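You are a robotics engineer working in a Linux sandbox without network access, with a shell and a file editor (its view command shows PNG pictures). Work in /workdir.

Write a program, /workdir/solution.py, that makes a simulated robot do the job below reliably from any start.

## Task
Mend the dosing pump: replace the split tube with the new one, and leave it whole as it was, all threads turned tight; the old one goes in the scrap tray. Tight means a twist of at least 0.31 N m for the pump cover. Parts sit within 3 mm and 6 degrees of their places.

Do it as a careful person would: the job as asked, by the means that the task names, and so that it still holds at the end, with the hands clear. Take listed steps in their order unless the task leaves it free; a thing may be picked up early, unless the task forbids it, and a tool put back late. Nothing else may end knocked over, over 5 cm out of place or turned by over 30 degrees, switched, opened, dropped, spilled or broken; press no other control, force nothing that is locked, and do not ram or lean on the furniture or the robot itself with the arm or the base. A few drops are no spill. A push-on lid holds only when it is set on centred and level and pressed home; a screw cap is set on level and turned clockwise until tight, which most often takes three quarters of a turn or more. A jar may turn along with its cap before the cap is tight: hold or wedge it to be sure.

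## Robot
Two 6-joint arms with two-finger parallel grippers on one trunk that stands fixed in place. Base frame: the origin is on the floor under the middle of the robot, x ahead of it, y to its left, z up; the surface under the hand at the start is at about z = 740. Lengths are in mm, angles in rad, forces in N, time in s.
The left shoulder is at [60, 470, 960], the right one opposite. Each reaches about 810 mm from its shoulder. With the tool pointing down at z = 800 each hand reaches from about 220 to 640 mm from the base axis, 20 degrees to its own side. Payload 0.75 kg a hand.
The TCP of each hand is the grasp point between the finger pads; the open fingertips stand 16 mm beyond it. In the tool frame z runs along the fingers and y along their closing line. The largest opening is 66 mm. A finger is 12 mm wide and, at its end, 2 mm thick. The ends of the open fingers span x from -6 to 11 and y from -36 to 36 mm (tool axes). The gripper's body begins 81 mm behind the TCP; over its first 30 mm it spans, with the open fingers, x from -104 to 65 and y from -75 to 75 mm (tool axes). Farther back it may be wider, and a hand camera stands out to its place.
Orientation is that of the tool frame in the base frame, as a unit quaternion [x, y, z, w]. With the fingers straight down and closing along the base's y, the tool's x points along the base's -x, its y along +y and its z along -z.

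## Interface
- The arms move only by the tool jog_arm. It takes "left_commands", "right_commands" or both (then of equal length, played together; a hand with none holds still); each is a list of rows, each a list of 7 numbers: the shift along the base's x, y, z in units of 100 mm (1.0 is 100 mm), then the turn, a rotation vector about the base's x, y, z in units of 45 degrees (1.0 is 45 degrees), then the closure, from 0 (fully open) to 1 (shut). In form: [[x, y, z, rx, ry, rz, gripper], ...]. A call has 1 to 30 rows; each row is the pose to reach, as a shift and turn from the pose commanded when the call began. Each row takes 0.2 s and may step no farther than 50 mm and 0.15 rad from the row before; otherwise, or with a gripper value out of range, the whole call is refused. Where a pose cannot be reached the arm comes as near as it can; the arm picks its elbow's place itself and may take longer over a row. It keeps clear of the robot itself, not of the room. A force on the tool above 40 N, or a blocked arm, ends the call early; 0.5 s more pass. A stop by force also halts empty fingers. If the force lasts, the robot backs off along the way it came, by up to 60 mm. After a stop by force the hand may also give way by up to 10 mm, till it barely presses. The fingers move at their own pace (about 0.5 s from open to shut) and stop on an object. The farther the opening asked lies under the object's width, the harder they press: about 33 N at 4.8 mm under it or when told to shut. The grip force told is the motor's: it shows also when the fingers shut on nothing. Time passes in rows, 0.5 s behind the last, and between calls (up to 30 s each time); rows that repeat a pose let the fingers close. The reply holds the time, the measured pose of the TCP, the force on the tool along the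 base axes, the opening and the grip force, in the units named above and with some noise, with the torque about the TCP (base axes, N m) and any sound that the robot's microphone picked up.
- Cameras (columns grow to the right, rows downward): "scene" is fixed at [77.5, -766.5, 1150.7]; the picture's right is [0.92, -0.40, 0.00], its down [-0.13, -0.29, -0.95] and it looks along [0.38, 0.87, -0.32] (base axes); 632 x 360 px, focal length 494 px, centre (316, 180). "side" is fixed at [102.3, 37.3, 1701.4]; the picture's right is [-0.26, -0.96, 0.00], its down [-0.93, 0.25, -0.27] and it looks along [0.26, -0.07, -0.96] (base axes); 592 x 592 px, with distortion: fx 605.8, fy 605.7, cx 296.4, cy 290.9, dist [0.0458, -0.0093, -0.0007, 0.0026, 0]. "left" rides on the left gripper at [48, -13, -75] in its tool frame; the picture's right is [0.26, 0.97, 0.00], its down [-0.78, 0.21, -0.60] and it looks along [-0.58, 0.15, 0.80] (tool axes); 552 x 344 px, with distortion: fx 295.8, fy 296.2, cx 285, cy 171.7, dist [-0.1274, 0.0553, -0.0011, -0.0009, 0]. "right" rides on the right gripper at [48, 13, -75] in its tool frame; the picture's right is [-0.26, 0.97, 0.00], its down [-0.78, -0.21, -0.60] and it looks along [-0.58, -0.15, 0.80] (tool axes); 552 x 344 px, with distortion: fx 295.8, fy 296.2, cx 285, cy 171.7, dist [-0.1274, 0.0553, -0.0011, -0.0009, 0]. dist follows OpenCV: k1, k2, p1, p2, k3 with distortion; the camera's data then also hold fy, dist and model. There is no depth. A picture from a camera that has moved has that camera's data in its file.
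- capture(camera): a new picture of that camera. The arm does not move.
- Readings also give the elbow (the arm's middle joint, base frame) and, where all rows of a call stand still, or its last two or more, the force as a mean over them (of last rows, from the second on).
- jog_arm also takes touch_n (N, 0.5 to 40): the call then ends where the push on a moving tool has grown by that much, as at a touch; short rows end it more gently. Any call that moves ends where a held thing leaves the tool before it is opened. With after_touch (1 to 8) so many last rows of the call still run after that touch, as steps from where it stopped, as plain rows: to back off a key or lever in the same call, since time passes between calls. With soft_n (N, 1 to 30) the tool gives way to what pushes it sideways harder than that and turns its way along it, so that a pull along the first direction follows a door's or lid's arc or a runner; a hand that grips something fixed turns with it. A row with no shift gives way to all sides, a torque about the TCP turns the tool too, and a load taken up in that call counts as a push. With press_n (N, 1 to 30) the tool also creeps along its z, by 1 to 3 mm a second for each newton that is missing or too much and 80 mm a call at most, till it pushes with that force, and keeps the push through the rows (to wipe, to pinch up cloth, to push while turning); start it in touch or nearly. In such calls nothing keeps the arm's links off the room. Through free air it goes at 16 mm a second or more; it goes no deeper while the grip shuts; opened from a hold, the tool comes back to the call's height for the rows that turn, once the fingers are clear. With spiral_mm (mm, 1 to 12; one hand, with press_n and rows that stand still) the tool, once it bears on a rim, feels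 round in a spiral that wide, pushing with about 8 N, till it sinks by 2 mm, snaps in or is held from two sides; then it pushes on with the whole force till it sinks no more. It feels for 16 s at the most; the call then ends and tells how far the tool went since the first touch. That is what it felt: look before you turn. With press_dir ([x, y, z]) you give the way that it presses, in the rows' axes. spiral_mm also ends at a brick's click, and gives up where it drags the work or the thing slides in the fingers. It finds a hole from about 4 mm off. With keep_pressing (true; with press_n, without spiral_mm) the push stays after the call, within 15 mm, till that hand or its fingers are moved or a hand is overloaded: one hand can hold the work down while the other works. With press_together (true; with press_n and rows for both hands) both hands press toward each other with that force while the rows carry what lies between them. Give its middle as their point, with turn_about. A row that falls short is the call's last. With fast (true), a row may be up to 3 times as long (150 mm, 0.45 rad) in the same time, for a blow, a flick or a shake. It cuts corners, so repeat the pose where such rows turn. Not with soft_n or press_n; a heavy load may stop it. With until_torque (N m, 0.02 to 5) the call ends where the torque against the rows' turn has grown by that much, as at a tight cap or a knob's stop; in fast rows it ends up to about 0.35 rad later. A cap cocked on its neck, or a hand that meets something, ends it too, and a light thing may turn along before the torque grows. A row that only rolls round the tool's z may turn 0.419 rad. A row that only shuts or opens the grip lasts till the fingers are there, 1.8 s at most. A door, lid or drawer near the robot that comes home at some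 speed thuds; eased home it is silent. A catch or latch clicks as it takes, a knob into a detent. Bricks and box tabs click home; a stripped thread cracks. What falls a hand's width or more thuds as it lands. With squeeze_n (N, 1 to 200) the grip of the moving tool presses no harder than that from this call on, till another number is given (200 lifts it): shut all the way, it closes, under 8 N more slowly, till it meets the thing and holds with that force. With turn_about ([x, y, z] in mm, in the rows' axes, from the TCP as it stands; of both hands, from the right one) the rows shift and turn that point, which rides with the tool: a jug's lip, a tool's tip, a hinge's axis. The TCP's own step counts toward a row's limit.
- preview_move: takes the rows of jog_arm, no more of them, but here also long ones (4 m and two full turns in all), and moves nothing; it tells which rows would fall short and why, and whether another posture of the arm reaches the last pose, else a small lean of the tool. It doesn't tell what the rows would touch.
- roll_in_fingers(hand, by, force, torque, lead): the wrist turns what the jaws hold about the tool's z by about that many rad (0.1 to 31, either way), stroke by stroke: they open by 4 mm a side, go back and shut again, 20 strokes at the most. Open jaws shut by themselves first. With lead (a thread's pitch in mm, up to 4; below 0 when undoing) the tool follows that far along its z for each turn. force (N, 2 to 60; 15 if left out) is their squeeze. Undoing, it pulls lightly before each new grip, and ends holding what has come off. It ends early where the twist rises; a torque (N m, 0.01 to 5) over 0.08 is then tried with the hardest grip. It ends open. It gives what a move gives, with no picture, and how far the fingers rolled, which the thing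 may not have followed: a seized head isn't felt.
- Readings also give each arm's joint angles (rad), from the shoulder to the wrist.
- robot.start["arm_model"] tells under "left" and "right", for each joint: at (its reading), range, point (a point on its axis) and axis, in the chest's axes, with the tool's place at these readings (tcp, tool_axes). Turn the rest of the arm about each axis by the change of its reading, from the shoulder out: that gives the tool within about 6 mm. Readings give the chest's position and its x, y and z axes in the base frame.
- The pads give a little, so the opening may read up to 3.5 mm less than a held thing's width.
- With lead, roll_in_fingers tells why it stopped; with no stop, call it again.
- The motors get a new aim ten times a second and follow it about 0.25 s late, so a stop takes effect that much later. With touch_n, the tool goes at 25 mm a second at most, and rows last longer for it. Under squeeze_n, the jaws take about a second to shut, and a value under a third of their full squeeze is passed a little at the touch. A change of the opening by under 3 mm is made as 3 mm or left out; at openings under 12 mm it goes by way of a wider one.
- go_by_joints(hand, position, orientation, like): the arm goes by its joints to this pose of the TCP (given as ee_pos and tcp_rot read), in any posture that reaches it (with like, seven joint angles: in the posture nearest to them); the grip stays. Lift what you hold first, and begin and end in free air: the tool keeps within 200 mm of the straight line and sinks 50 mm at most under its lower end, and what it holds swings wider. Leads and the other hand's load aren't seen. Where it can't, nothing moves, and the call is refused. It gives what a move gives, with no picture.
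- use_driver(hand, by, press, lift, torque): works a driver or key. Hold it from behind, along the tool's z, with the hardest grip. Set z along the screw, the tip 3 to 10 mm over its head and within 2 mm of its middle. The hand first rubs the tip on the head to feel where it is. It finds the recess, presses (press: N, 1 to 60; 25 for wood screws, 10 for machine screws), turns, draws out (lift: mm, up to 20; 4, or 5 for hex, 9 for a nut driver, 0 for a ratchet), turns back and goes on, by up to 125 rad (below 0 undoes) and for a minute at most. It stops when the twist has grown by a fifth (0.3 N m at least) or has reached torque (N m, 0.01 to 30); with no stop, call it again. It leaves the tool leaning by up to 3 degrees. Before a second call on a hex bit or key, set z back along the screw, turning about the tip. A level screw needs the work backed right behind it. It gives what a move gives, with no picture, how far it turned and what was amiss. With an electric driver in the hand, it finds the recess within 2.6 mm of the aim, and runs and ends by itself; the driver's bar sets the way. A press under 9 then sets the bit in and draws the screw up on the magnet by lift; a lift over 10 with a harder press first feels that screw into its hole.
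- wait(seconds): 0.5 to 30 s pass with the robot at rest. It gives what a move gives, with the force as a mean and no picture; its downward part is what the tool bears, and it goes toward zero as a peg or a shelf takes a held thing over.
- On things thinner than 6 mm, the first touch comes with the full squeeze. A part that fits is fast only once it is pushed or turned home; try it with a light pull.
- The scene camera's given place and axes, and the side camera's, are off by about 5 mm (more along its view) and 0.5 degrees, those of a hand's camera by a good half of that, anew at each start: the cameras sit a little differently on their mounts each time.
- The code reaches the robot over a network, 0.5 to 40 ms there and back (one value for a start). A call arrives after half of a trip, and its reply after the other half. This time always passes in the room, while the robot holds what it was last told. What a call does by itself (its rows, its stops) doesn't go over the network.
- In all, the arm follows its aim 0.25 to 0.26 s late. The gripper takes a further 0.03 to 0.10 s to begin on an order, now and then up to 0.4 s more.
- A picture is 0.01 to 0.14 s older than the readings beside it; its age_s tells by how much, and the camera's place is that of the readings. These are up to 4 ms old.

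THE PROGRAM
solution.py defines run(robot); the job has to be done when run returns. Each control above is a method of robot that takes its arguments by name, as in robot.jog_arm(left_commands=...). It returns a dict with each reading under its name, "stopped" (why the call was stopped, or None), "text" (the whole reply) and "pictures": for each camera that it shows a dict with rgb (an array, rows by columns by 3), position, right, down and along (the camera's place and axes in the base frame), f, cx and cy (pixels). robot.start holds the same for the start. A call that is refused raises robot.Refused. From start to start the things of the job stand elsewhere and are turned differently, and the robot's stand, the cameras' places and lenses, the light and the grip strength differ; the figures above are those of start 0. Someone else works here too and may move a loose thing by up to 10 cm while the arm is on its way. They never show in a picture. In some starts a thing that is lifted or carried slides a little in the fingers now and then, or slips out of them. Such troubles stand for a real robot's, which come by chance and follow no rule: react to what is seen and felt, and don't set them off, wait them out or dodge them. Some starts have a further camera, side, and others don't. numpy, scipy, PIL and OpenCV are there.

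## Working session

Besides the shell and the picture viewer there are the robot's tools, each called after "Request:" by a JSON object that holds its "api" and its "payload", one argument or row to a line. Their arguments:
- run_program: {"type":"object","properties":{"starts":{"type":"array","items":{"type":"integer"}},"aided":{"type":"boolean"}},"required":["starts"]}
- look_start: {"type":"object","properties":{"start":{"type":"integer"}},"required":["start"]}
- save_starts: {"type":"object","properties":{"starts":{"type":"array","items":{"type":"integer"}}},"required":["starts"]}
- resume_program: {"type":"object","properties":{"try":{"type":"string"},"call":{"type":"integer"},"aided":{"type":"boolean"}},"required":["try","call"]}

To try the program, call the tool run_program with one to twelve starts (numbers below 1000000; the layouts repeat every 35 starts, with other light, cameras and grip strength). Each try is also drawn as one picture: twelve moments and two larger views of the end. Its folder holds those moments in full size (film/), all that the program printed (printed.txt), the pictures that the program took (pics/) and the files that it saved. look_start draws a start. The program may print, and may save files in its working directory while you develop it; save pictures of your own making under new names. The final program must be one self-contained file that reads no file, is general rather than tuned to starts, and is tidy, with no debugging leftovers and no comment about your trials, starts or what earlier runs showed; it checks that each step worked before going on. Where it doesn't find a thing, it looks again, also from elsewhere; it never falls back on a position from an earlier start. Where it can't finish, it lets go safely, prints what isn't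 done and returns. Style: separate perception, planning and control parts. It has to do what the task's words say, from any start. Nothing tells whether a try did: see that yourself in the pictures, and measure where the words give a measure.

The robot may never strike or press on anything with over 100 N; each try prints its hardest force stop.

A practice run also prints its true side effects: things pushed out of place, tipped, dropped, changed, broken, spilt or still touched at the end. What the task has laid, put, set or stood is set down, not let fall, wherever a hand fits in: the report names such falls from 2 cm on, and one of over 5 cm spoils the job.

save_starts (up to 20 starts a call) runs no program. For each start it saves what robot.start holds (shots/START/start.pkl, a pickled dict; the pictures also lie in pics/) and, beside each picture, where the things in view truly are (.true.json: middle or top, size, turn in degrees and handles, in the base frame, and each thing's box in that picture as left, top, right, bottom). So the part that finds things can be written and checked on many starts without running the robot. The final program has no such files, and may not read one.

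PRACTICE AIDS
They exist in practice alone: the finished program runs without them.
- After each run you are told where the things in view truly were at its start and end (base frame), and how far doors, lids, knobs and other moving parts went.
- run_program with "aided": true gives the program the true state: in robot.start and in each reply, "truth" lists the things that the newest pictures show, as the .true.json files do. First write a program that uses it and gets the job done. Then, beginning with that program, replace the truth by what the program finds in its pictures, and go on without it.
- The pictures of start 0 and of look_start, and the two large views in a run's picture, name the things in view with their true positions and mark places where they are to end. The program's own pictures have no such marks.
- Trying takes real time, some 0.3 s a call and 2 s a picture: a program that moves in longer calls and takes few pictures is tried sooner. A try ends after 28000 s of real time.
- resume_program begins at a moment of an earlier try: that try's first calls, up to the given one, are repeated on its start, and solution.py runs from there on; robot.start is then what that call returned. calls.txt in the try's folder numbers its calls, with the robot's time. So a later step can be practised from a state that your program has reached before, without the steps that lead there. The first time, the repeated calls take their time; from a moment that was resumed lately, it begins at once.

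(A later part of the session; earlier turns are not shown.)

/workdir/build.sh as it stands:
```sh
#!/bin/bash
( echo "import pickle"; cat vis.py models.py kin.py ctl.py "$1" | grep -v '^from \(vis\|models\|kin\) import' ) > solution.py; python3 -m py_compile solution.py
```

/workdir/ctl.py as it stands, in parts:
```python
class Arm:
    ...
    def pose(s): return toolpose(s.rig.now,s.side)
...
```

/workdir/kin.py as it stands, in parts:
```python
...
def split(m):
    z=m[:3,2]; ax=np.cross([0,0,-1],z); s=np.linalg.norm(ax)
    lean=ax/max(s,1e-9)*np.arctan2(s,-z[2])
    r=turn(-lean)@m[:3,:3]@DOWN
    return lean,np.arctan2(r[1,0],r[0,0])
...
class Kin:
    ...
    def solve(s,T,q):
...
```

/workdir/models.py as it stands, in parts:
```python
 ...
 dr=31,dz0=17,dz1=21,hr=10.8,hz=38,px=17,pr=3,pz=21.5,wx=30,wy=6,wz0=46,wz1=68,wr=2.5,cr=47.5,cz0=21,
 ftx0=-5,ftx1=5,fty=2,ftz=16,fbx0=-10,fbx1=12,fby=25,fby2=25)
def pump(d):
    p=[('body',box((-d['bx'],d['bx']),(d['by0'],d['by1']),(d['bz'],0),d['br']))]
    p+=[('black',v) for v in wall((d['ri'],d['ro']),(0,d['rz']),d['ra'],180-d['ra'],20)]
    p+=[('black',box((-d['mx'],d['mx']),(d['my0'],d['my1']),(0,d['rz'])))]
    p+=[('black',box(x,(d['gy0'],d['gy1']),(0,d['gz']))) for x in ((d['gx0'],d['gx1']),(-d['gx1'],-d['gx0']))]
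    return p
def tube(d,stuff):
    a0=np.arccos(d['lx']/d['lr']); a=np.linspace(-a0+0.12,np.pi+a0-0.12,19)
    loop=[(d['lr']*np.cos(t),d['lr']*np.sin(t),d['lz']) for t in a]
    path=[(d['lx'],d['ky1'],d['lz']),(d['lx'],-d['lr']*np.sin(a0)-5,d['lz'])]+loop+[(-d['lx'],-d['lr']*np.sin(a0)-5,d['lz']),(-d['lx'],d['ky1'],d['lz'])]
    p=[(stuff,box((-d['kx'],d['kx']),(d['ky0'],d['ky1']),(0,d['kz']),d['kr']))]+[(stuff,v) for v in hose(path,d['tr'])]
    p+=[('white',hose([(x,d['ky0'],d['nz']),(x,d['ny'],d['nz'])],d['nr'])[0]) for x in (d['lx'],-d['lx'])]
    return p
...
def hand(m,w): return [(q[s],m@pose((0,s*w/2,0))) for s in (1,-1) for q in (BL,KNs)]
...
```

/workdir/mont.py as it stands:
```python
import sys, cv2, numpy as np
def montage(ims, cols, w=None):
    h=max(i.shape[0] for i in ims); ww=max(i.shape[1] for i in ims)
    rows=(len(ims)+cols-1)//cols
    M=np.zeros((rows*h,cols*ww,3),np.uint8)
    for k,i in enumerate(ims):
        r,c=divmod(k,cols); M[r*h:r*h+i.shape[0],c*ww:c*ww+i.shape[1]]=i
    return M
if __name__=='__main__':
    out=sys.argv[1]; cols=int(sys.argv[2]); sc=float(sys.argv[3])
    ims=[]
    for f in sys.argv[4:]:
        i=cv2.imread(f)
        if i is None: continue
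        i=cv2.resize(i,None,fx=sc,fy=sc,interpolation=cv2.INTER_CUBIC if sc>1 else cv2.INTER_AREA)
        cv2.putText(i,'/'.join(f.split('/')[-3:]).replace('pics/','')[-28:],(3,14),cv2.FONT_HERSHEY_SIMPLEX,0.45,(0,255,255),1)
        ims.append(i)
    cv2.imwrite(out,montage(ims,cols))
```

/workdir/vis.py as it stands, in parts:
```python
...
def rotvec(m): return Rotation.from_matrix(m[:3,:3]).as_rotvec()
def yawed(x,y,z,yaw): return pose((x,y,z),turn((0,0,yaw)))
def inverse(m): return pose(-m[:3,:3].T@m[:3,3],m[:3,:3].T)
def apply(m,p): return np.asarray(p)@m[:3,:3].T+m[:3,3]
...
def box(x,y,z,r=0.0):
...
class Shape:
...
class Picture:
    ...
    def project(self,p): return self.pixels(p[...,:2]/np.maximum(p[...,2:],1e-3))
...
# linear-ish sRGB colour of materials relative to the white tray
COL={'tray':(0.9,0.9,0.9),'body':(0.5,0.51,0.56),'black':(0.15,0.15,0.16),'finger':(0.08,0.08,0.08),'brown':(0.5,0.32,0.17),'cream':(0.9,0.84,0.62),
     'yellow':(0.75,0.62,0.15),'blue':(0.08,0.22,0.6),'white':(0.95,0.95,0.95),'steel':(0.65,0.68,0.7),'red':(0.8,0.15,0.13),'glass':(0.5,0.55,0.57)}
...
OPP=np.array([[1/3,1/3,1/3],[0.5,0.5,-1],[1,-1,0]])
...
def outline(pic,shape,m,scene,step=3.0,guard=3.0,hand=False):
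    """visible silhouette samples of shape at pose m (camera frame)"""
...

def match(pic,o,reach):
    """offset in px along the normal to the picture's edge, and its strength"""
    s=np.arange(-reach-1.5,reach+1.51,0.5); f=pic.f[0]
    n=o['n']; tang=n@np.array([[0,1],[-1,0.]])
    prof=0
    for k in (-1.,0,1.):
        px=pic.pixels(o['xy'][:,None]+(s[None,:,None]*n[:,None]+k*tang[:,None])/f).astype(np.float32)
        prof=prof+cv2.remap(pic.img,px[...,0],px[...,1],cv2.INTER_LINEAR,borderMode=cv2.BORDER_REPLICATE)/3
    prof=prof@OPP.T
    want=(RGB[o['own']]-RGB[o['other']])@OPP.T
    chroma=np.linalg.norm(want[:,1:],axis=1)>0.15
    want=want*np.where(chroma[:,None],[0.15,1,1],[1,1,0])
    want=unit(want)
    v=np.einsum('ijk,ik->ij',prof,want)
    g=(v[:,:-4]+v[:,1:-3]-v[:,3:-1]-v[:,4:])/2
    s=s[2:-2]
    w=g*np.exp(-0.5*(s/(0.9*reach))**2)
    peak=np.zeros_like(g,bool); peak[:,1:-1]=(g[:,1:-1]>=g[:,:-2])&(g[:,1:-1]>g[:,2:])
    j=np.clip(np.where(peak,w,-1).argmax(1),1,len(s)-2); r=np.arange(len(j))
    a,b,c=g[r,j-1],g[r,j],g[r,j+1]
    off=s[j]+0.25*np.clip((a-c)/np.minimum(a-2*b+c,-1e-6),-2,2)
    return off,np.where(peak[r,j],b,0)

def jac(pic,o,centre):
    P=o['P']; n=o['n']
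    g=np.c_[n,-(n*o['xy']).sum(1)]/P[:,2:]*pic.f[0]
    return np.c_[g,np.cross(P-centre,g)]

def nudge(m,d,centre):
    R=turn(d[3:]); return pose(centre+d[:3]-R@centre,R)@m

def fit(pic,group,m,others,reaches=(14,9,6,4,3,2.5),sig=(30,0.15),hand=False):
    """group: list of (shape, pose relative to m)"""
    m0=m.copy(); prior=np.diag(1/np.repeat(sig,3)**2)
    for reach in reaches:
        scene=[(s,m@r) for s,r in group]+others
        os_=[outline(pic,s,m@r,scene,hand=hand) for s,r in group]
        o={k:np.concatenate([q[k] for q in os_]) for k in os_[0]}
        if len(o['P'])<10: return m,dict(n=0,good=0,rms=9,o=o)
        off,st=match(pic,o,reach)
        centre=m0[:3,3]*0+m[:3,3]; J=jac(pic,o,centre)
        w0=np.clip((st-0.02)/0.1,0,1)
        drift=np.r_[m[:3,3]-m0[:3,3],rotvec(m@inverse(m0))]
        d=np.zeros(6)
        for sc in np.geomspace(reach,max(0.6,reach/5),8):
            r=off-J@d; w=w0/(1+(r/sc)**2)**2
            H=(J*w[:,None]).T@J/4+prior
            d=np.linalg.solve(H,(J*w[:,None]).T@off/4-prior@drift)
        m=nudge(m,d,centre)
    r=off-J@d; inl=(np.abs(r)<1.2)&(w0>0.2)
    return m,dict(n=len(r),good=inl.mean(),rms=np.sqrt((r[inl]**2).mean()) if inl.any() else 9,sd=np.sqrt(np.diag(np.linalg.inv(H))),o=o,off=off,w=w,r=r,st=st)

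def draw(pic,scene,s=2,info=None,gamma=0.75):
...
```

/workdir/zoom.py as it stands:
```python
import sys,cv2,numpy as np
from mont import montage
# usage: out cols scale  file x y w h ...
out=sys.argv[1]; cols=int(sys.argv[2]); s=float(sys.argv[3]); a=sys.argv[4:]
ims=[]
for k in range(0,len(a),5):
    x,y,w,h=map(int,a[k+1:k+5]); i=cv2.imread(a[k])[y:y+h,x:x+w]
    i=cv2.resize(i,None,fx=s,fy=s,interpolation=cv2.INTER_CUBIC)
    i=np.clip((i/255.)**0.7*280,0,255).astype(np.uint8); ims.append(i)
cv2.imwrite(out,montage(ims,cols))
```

View /workdir/v/m.png

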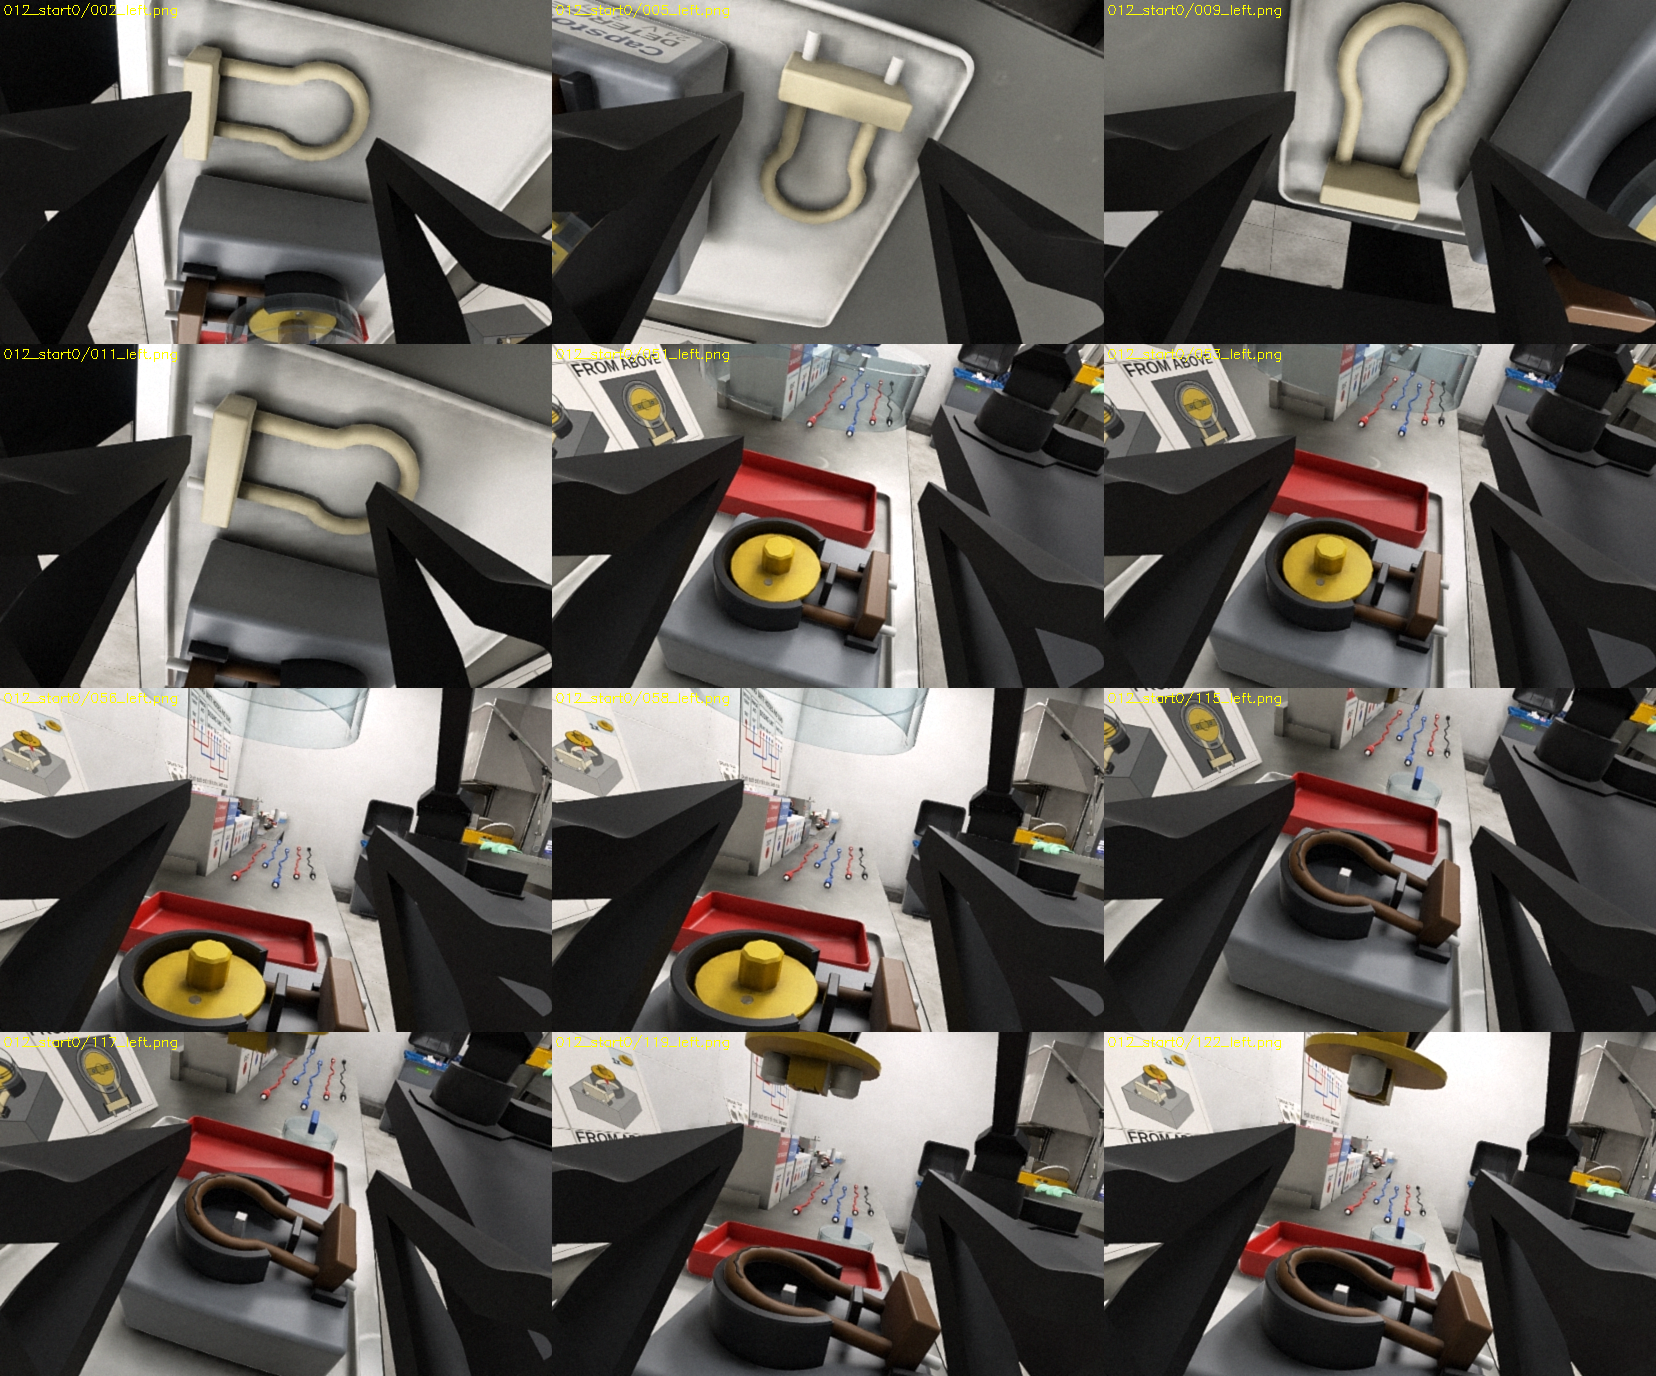

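```bash
cd /workdir; R=runs/012_start0/pics; python3 zoom.py v/m.png 2 4 $R/119_left.png 170 0 200 90 $R/122_left.png 170 0 200 90 $R/115_left.png 160 120 200 130 $R/056_left.png 130 214 200 130
```

```text
(no output)
```

View /workdir/v/m.png

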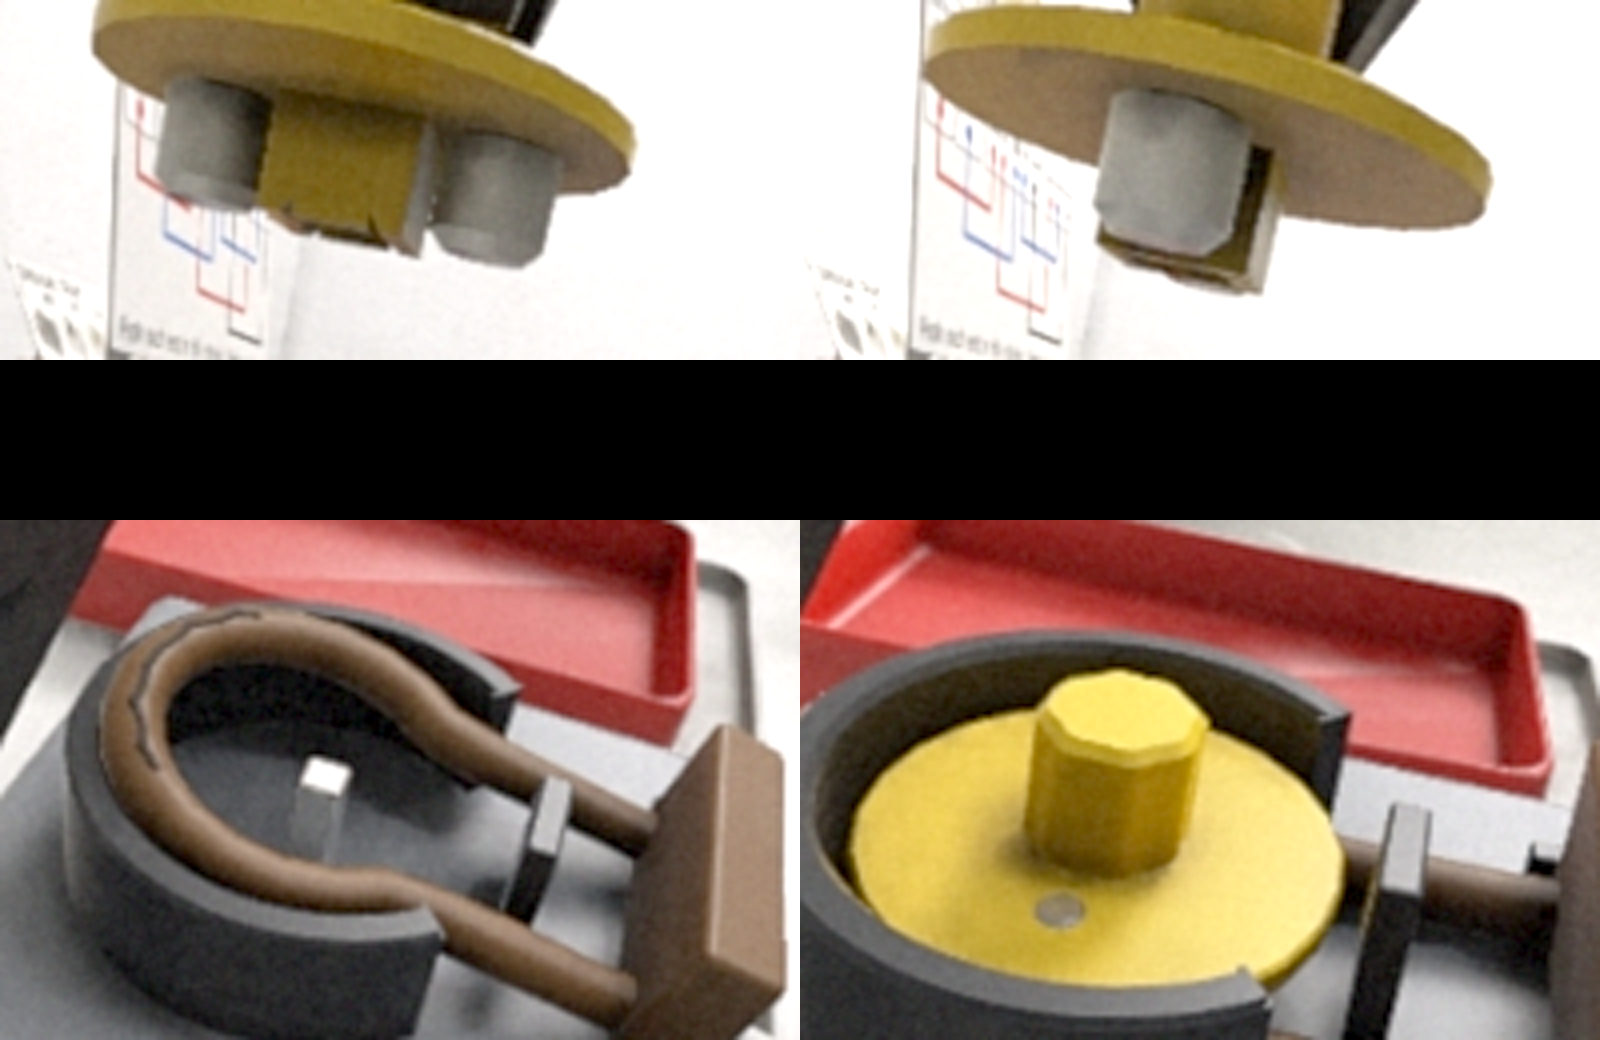

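```bash
cd /workdir; python3 - <<'E'
s=open('models.py').read()
s=s.replace("ftx0=-5,","sx=3.5,sz=17,ftx0=-5,")
s=s.replace("def tube(d","def shaft(d): return [('steel',box((-d['sx'],d['sx']),(-d['sx'],d['sx']),(d['sz']-0.5,d['sz'])))]\ndef tube(d")
open('models.py','w').write(s)
E
cat > ba.py <<'E'
import pickle,sys
from models import *
from mont import montage
PARTS=dict(pump=pump,empty=lambda d:pump(d)+shaft(d),old=lambda d:tube(d,'brown'),new=lambda d:tube(d,'cream'),rotor=rotor,wing=wing)
def load(run):
    out=[]
    for side,r,p,truth,mnt,cam in pickle.load(open(f'runs/{run}/log.pkl','rb')):
        pic=Picture(p); pic.pose=cam; pic.side=side; pic.hand=hand(inverse(mnt),r[side+'_width']); pic.truth={t['name']:t for t in truth or [] if 'centre' in t}; pic.width=r[side+'_width']; out.append(pic)
    return out
def tp(pic,name):
    t=pic.truth[name]; c=t['centre']; y=np.radians(t['yaw'])
    if name=='dosing pump': return yawed(c[0],c[1],c[2]+16,y)@pose((0,15,0))
    if 'tube' in name: return yawed(c[0],c[1],c[2]-17,y)@pose((0,28,0))
    if 'rotor' in name: return yawed(c[0],c[1],c[2]-20,y)
    if 'cover' in name: return yawed(c[0],c[1],c[2]-44.5,y)
if __name__=='__main__':
    S={k:Shape(f(D)) for k,f in PARTS.items()}; views=[]
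    for run in ('008_start0','011_start0','012_start0'):
        for i,pic in enumerate(load(run)):
            T=pic.truth
            if pic.width<36: continue
            if run=='012_start0' and i<4: names=['new']; g=tp(pic,'new tube')
            elif 'dosing pump' in T:
                g=tp(pic,'dosing pump'); near=lambda n:n in T and np.linalg.norm(tp(pic,n)[:3,3]-g[:3,3])<2.5 and T[n]['tilt']<1
                far=lambda n:n not in T or np.linalg.norm(tp(pic,n)[:3,3]-g[:3,3])>80
                if not all(near(n) or far(n) for n in('split tube','pump rotor','pump cover')): continue
                names=['pump' if near('pump rotor') else 'empty']+[k for k,n in (('old','split tube'),('rotor','pump rotor'),('wing','pump cover')) if near(n)]
                if np.linalg.norm(pic.pose[:3,3]-g[:3,3])>260: continue
            else: continue
            g=inverse(pic.pose)@(pose((-2,6,4) if pic.side=='right' else (0,5,0))@g)
            m,inf=fit(pic,[(S[n],np.eye(4)) for n in names],g,pic.hand,(30,24,20,14,9,6,4,3,3))
            print(run,i,pic.side,names,round(inf['good'],2),inf['n'])
            if inf['good']>0.38: views.append((pic,{n:m.copy() for n in names}))
    pickle.dump(views,open('views.pkl','wb'))
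E
python3 ba.py
cat > ba2.py <<'E'
from ba import *
views=pickle.load(open('views.pkl','rb'))
free='by0 by1 bz br ri ro rz ra mx my0 my1 gx0 gx1 gy0 gy1 gz kx ky0 ky1 kz kr lr lx lz tr nz nr ny dr dz0 dz1 hr hz px pr wx wy wz0 wz1 wr sx sz'.split()
D0=dict(D); d=dict(D); nf=len(free)
for it in range(7):
    S={k:Shape(f(d)) for k,f in PARTS.items()}
    dV={k:np.array([(np.vstack([v for _,v in f({**d,p:d[p]+0.01})])-S[k].verts)/0.01 for p in free]) for k,f in PARTS.items()}
    N=nf+6*sum(len(v) for _,v in views); H=np.zeros((N,N)); b=np.zeros(N); at=nf; good={}
    H[:nf,:nf]+=np.eye(nf)/2**2; b[:nf]+=np.array([D0[p]-d[p] for p in free])/2**2
    for pic,parts in views:
        scene=[(S[n],m) for n,m in parts.items()]+pic.hand; at0=at; base=list(parts.values())[0]
        for n,m in parts.items():
            o=outline(pic,S[n],m,scene,step=2)
            if len(o['P']):
                off,st=match(pic,o,4 if it<3 else 2.5); J=jac(pic,o,m[:3,3]); e=S[n].ends[o['e']]; t=o['t'][None,:,None]
                Jd=np.einsum('pij,ij->ip',((1-t)*dV[n][:,e[:,0]]+t*dV[n][:,e[:,1]])@m[:3,:3].T,J[:,:3])
                w=np.clip((st-0.02)/0.1,0,1)/(1+(off/(2.5 if it<3 else 1))**2)**2/4
                good.setdefault(n,[]).append(((np.abs(off)<1.2)&(st>0.04)).mean())
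                JJ=np.c_[Jd,J]; ix=np.r_[:nf,at:at+6]; H[np.ix_(ix,ix)]+=(JJ*w[:,None]).T@JJ; b[ix]+=(JJ*w[:,None]).T@off
            H[at:at+6,at:at+6]+=np.diag([1e-3]*3+[1]*3)
            if at>at0:
                R=base[:3,:3]; L=np.zeros((6,6)); L[:3,:3]=R.T/np.array([[.3],[.3],[.02]]); L[3:,3:]=R.T/np.array([[.001],[.001],[.01]])
                r=L@np.r_[m[:3,3]-base[:3,3],rotvec(m@inverse(base))]; JJ=np.c_[-L,L]; ix=np.r_[at0:at0+6,at:at+6]
                H[np.ix_(ix,ix)]+=JJ.T@JJ; b[ix]-=JJ.T@r
            at+=6
    x=np.linalg.solve(H,b); at=nf
    for p,v in zip(free,x): d[p]+=v
    for pic,parts in views:
        for n,m in parts.items(): parts[n]=nudge(m,x[at:at+6],m[:3,3]); at+=6
    print(it,{k:round(np.mean(v),2) for k,v in good.items()})
sd=np.sqrt(np.diag(np.linalg.inv(H)))
print(', '.join(f'{p}={d[p]:.1f}({D0[p]},{s:.1f})' for p,s in zip(free,sd)))
for pic,parts in views:
    m=pic.pose@list(parts.values())[0]; print(list(parts)[0],m[:3,3].round(1),m[:2,2]*57.3,end=' | ')
pickle.dump((d,views),open('views2.pkl','wb'))
E
python3 ba2.py
```

```text
008_start0 0 right ['pump', 'old', 'rotor', 'wing'] 0.56 645
008_start0 1 right ['pump', 'old', 'rotor', 'wing'] 0.54 677
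008_start0 2 right ['pump', 'old', 'rotor', 'wing'] 0.51 639
008_start0 3 right ['pump', 'old', 'rotor', 'wing'] 0.45 679
011_start0 0 right ['pump', 'old', 'rotor', 'wing'] 0.5 658
011_start0 1 right ['pump', 'old', 'rotor', 'wing'] 0.49 704
011_start0 2 right ['pump', 'old', 'rotor', 'wing'] 0.44 682
011_start0 22 right ['pump', 'old', 'rotor'] 0.72 599
011_start0 23 right ['pump', 'old', 'rotor'] 0.71 611
011_start0 24 right ['pump', 'old', 'rotor'] 0.52 642
011_start0 25 right ['pump', 'old', 'rotor'] 0.52 678
011_start0 26 right ['pump', 'old', 'rotor'] 0.55 601
011_start0 58 right ['empty'] 0 0
011_start0 59 right ['empty'] 0.55 507
011_start0 60 right ['empty'] 0.56 469
011_start0 61 right ['empty'] 0.53 598
011_start0 62 right ['empty'] 0.55 562
011_start0 63 right ['empty'] 0.66 394
011_start0 64 right ['empty'] 0.39 567
012_start0 0 left ['new'] 0.53 339
012_start0 1 left ['new'] 0.64 388
012_start0 2 left ['new'] 0.76 358
012_start0 3 left ['new'] 0.45 394
012_start0 4 right ['pump', 'old', 'rotor', 'wing'] 0.51 655
012_start0 5 right ['pump', 'old', 'rotor', 'wing'] 0.53 703
012_start0 6 right ['pump', 'old', 'rotor', 'wing'] 0.43 683
012_start0 9 left ['pump', 'old', 'rotor'] 0.54 509
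012_start0 10 left ['pump', 'old', 'rotor'] 0.56 510
012_start0 11 left ['pump', 'old', 'rotor'] 0.61 428
012_start0 12 left ['pump', 'old', 'rotor'] 0.6 420
012_start0 13 right ['pump', 'old', 'rotor'] 0.55 668
012_start0 14 right ['pump', 'old', 'rotor'] 0.36 604
012_start0 15 right ['pump', 'old', 'rotor'] 0.31 632
0 {'pump': np.float64(0.43), 'old': np.float64(0.48), 'rotor': np.float64(0.85), 'wing': np.float64(0.68), 'empty': np.float64(0.54), 'new': np.float64(0.59)}
1 {'pump': np.float64(0.53), 'old': np.float64(0.51), 'rotor': np.float64(0.94), 'wing': np.float64(0.84), 'empty': np.float64(0.73), 'new': np.float64(0.62)}
2 {'pump': np.float64(0.53), 'old': np.float64(0.51), 'rotor': np.float64(0.93), 'wing': np.float64(0.86), 'empty': np.float64(0.74), 'new': np.float64(0.62)}
3 {'pump': np.float64(0.54), 'old': np.float64(0.51), 'rotor': np.float64(0.93), 'wing': np.float64(0.85), 'empty': np.float64(0.74), 'new': np.float64(0.62)}
4 {'pump': np.float64(0.54), 'old': np.float64(0.5), 'rotor': np.float64(0.93), 'wing': np.float64(0.86), 'empty': np.float64(0.74), 'new': np.float64(0.62)}
5 {'pump': np.float64(0.54), 'old': np.float64(0.51), 'rotor': np.float64(0.93), 'wing': np.float64(0.88), 'empty': np.float64(0.74), 'new': np.float64(0.63)}
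6 {'pump': np.float64(0.54), 'old': np.float64(0.51), 'rotor': np.float64(0.93), 'wing': np.float64(0.87), 'empty': np.float64(0.74), 'new': np.float64(0.62)}
by0=-87.5(-87.5,0.1), by1=57.7(57.5,0.1), bz=-58.1(-58,1.9), br=4.3(4,0.3), ri=37.0(36,0.1), ro=43.2(42,0.1), rz=25.5(28,0.2), ra=-40.5(-40,0.1), mx=9.7(10,0.1), my0=-41.9(-42,0.1), my1=-36.4(-36,0.1), gx0=31.5(31.5,0.1), gx1=35.8(36,0.1), gy0=-81.9(-82,0.2), gy1=-60.6(-60,0.1), gz=7.8(10,0.2), kx=30.1(30,0.2), ky0=-79.3(-78,0.2), ky1=-64.2(-64,0.2), kz=32.4(34,0.3), kr=2.4(1.5,0.4), lr=29.7(29.5,0.2), lx=21.0(21,0.1), lz=5.5(8,0.2), tr=4.9(5,0.0), nz=9.0(8,0.4), nr=3.2(3.2,0.1), ny=-92.5(-92,0.3), dr=31.7(31,0.1), dz0=17.1(17,0.4), dz1=17.9(21,0.2), hr=10.7(10.8,0.5), hz=36.2(38,0.4), px=17.9(17,0.2), pr=2.4(3,0.1), wx=30.0(30,0.2), wy=5.7(6,0.1), wz0=43.5(46,0.6), wz1=66.2(68,0.4), wr=2.4(2.5,0.2), sx=3.4(3.5,0.1), sz=19.0(17,0.3)
pump [367.5  -7.1 808.5] [-0.3  -1.66] | pump [367.8  -7.7 809.3] [-0.05 -1.56] | pump [367.7  -7.9 808.8] [-0.37 -1.52] | pump [367.7  -8.1 809. ] [-0.44 -1.55] | pump [367.3  -7.1 808.5] [-0.23 -1.73] | pump [367.4  -7.9 809. ] [-0.26 -1.49] | pump [367.9  -8.1 808.7] [-0.41 -1.56] | pump [370.6  -8.  809.9] [-0.76 -1.43] | pump [367.9  -9.1 809.4] [-0.11 -1.57] | pump [366.9  -7.5 808.4] [-0.16 -1.47] | pump [367.7  -8.4 809.1] [-0.26 -1.67] | pump [367.9  -8.1 809.4] [-0.33 -1.59] | empty [370.1  -7.9 809.6] [-0.71 -1.42] | empty [367.6  -8.9 808.9] [-0.03 -1.74] | empty [367.1 -10.1 809.6] [-0.16 -1.61] | empty [366.7  -7.7 808.3] [-0.17 -1.47] | empty [366.3  -9.5 808.7] [ 0.01 -1.3 ] | empty [366.8  -8.  808.7] [-0.35 -1.53] | new [355.1 119.7 745.7] [1.72 0.68] | new [353.1 121.7 744.4] [2.17 0.56] | new [355.8 116.4 747.9] [2.65 0.35] | new [356.  120.7 745.8] [1.74 0.45] | pump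 [367.4  -7.1 808.4] [-0.21 -1.65] | pump [367.7  -7.9 808.6] [-0.24 -1.49] | pump [367.8  -8.2 809. ] [-0.45 -1.57] | pump [377.  -12.2 814.1] [2.74 2.22] | pump [377.  -12.3 814. ] [2.7  2.24] | pump [379.3  -9.2 813.2] [2.16 1.95] | pump [379.3  -9.3 813.2] [2.12 1.98] | pump [367.1  -7.3 808.7] [-0.13 -1.48] | 
```

```bash
cd /workdir; python3 - <<'E'
import re
s=open('models.py').read()
a=s.index('D=dict('); b=s.index('ftx0=-5')
s=s[:a]+"""D=dict(bx=65,by0=-87.5,by1=57.5,bz=-60,br=4.3,ri=37,ro=43.1,rz=25.7,ra=-40.5,mx=9.7,my0=-42,my1=-36.4,gx0=31.5,gx1=35.8,gy0=-82,gy1=-60.5,gz=8,
 kx=30,ky0=-79,ky1=-64.5,kz=32.2,kr=2,lr=29.7,lx=21,lz=5.4,tr=5,nz=9,nr=3.2,ny=-92.5,
 dr=31.8,dz0=14.5,dz1=18,hr=10.8,hz=36,px=18,pr=2.5,pz=18.3,wx=30,wy=5.8,wz0=43.5,wz1=66,wr=2.4,cr=47.5,cz0=19,sx=3.4,sz=19,
 """+s[b:]
open('models.py','w').write(s)
E
cat > ba3.py <<'E'
from ba import *
d,views=pickle.load(open('views2.pkl','rb')); S={k:Shape(f(D)) for k,f in PARTS.items()}; ims=[]
for i in map(int,sys.argv[1:]):
    pic,parts=views[i]; m,inf=fit(pic,[(S[n],np.eye(4)) for n in parts],list(parts.values())[0],pic.hand,(4,3,2.5))
    im=draw(pic,[],3,[inf]); p=pic.project(apply(m,(0,-25,10))).astype(int)*3
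    x=np.clip(p[0]-420,0,im.shape[1]-840); y=np.clip(p[1]-330,0,im.shape[0]-660); ims.append(im[y:y+660,x:x+840]); print(inf['good'])
cv2.imwrite('v/m.png',montage(ims,2))
E
python3 ba3.py 19 21 10 14
```

```text
0.6666666666666666
0.5038759689922481
0.5949177877428998
0.7083333333333334
```

View /workdir/v/m.png

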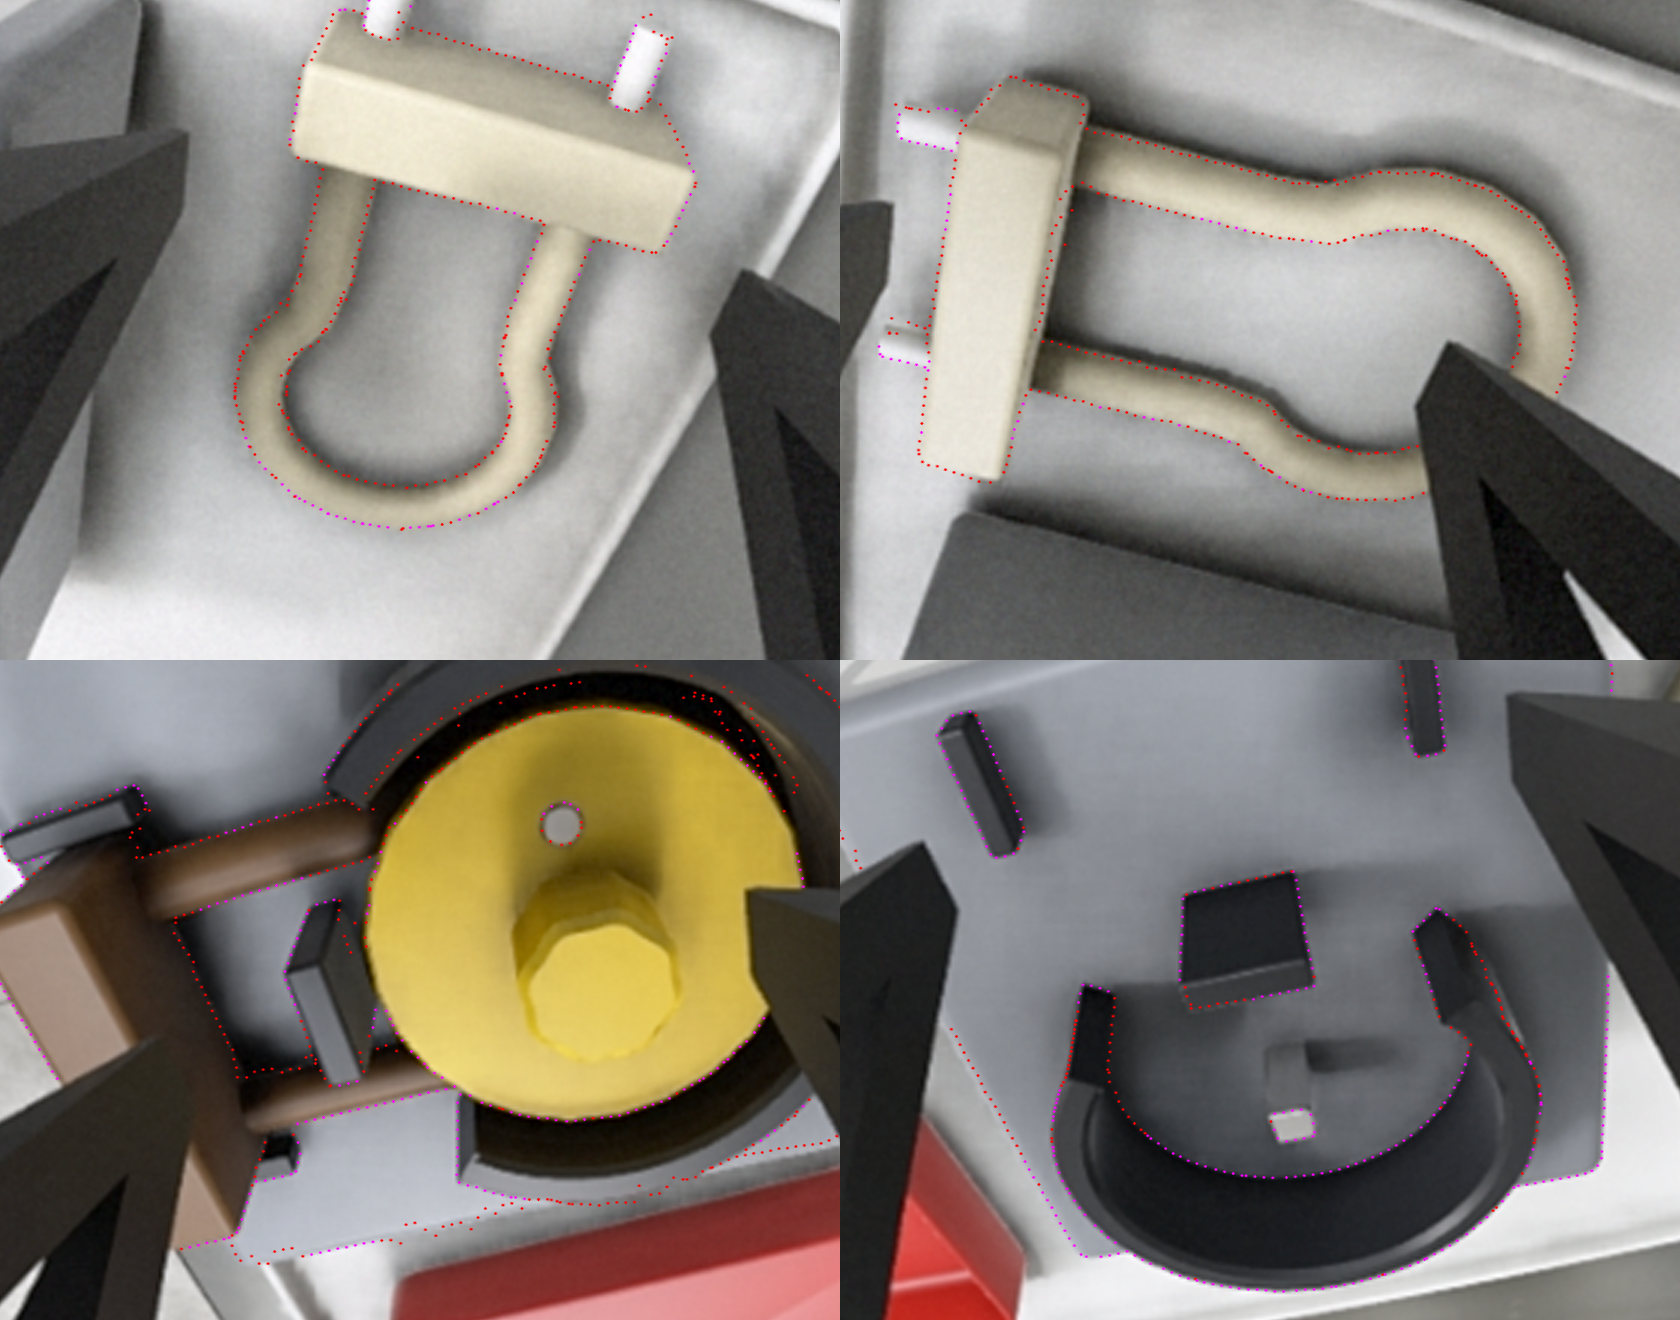

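```bash
cd /workdir; cp vis.py vis_old.py; python3 - <<'E'
s=open('vis.py').read()
a=s.index("    prof=prof@OPP.T"); b=s.index("    s=s[2:-2]")
s=s[:a]+'''    prof=prof@OPP.T
    step=(prof[:,:-4]+prof[:,1:-3]-prof[:,3:-1]-prof[:,4:])/2
    level=(prof[:,:-4,0]+prof[:,4:,0])/2+0.15
    own,other=RGB[o['own']]@OPP.T,RGB[o['other']]@OPP.T
    tint=own[:,1:]/(own[:,:1]+0.15)-other[:,1:]/(other[:,:1]+0.15); size=np.linalg.norm(tint,axis=1,keepdims=True)
    colour=np.einsum('ijk,ik->ij',step[...,1:],tint/np.maximum(size,PAR[0])**2)
    light=step[...,0]*np.sign(own[:,:1]-other[:,:1]); light=np.maximum(light,-PAR[1]*light)
    g=(colour+light*np.where(size>0.13,PAR[2],1))/level
'''+s[b:]
s=s.replace("def match(","PAR=[0.18,0.4,0.3,0.04,0.2]\ndef match(")
s=s.replace("w0=np.clip((st-0.02)/0.1,0,1)","w0=np.clip((st-PAR[3])/PAR[4],0,1)")
s=s.replace("'cream':(0.9,0.84,0.62)","'cream':(0.9,0.86,0.68)").replace("'body':(0.5,0.51,0.56)","'body':(0.5,0.52,0.57)")
open('vis.py','w').write(s)
E
cat > ba4.py <<'E'
from ba import *
import vis,vis_old
d,views=pickle.load(open('views2.pkl','rb')); S={k:Shape(f(D)) for k,f in PARTS.items()}
def test(f):
    rng=np.random.default_rng(0); E=[]; G=[]; U=[]
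    for pic,parts in views[::2]+[views[19],views[21]]:
        m0=list(parts.values())[0]; g=[(S[n],np.eye(4)) for n in parts]
        m1,inf=f(pic,g,m0,pic.hand,(4,3,2.5)); G.append(inf['good'])
        if pic.side=='right': U.append((pic.pose@m1)[:2,2]*57.3)
        for k in range(2):
            m,_=f(pic,g,nudge(m1,rng.normal(size=6)*[3,3,3,.04,.04,.04],m1[:3,3]),pic.hand,(20,14,9,6,4,3,2.5))
            E.append((np.linalg.norm(m[:3,3]-m1[:3,3]),np.degrees(np.linalg.norm(rotvec(m@inverse(m1))))))
    E=np.array(E); print('good',np.mean(G).round(2),np.min(G).round(2),'tilt sd',np.std(U,0),'median',np.median(E,0),'fail',((E[:,0]>1)|(E[:,1]>1)).sum(),len(E))
test(vis_old.fit)
for p in ([0.18,0.4,0.3,0.04,0.2],[0.18,0.0,0.3,0.04,0.2],[0.18,0.7,0.6,0.04,0.2],[0.18,0.4,0.1,0.04,0.3]):
    vis.PAR[:]=p; test(vis.fit)
E
time python3 ba4.py
```

```text
good 0.64 0.5 tilt sd [0.21 0.17] median [0.01 0.01] fail 2 34
good 0.8 0.58 tilt sd [0.17 0.2 ] median [0.01 0.01] fail 0 34
good 0.77 0.55 tilt sd [0.18 0.24] median [0.01 0.01] fail 0 34
good 0.83 0.61 tilt sd [0.18 0.17] median [0.   0.01] fail 0 34
good 0.77 0.53 tilt sd [0.17 0.23] median [0.01 0.01] fail 0 34
real	0m37.036s
user	1m3.031s
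sys	0m4.665s
```

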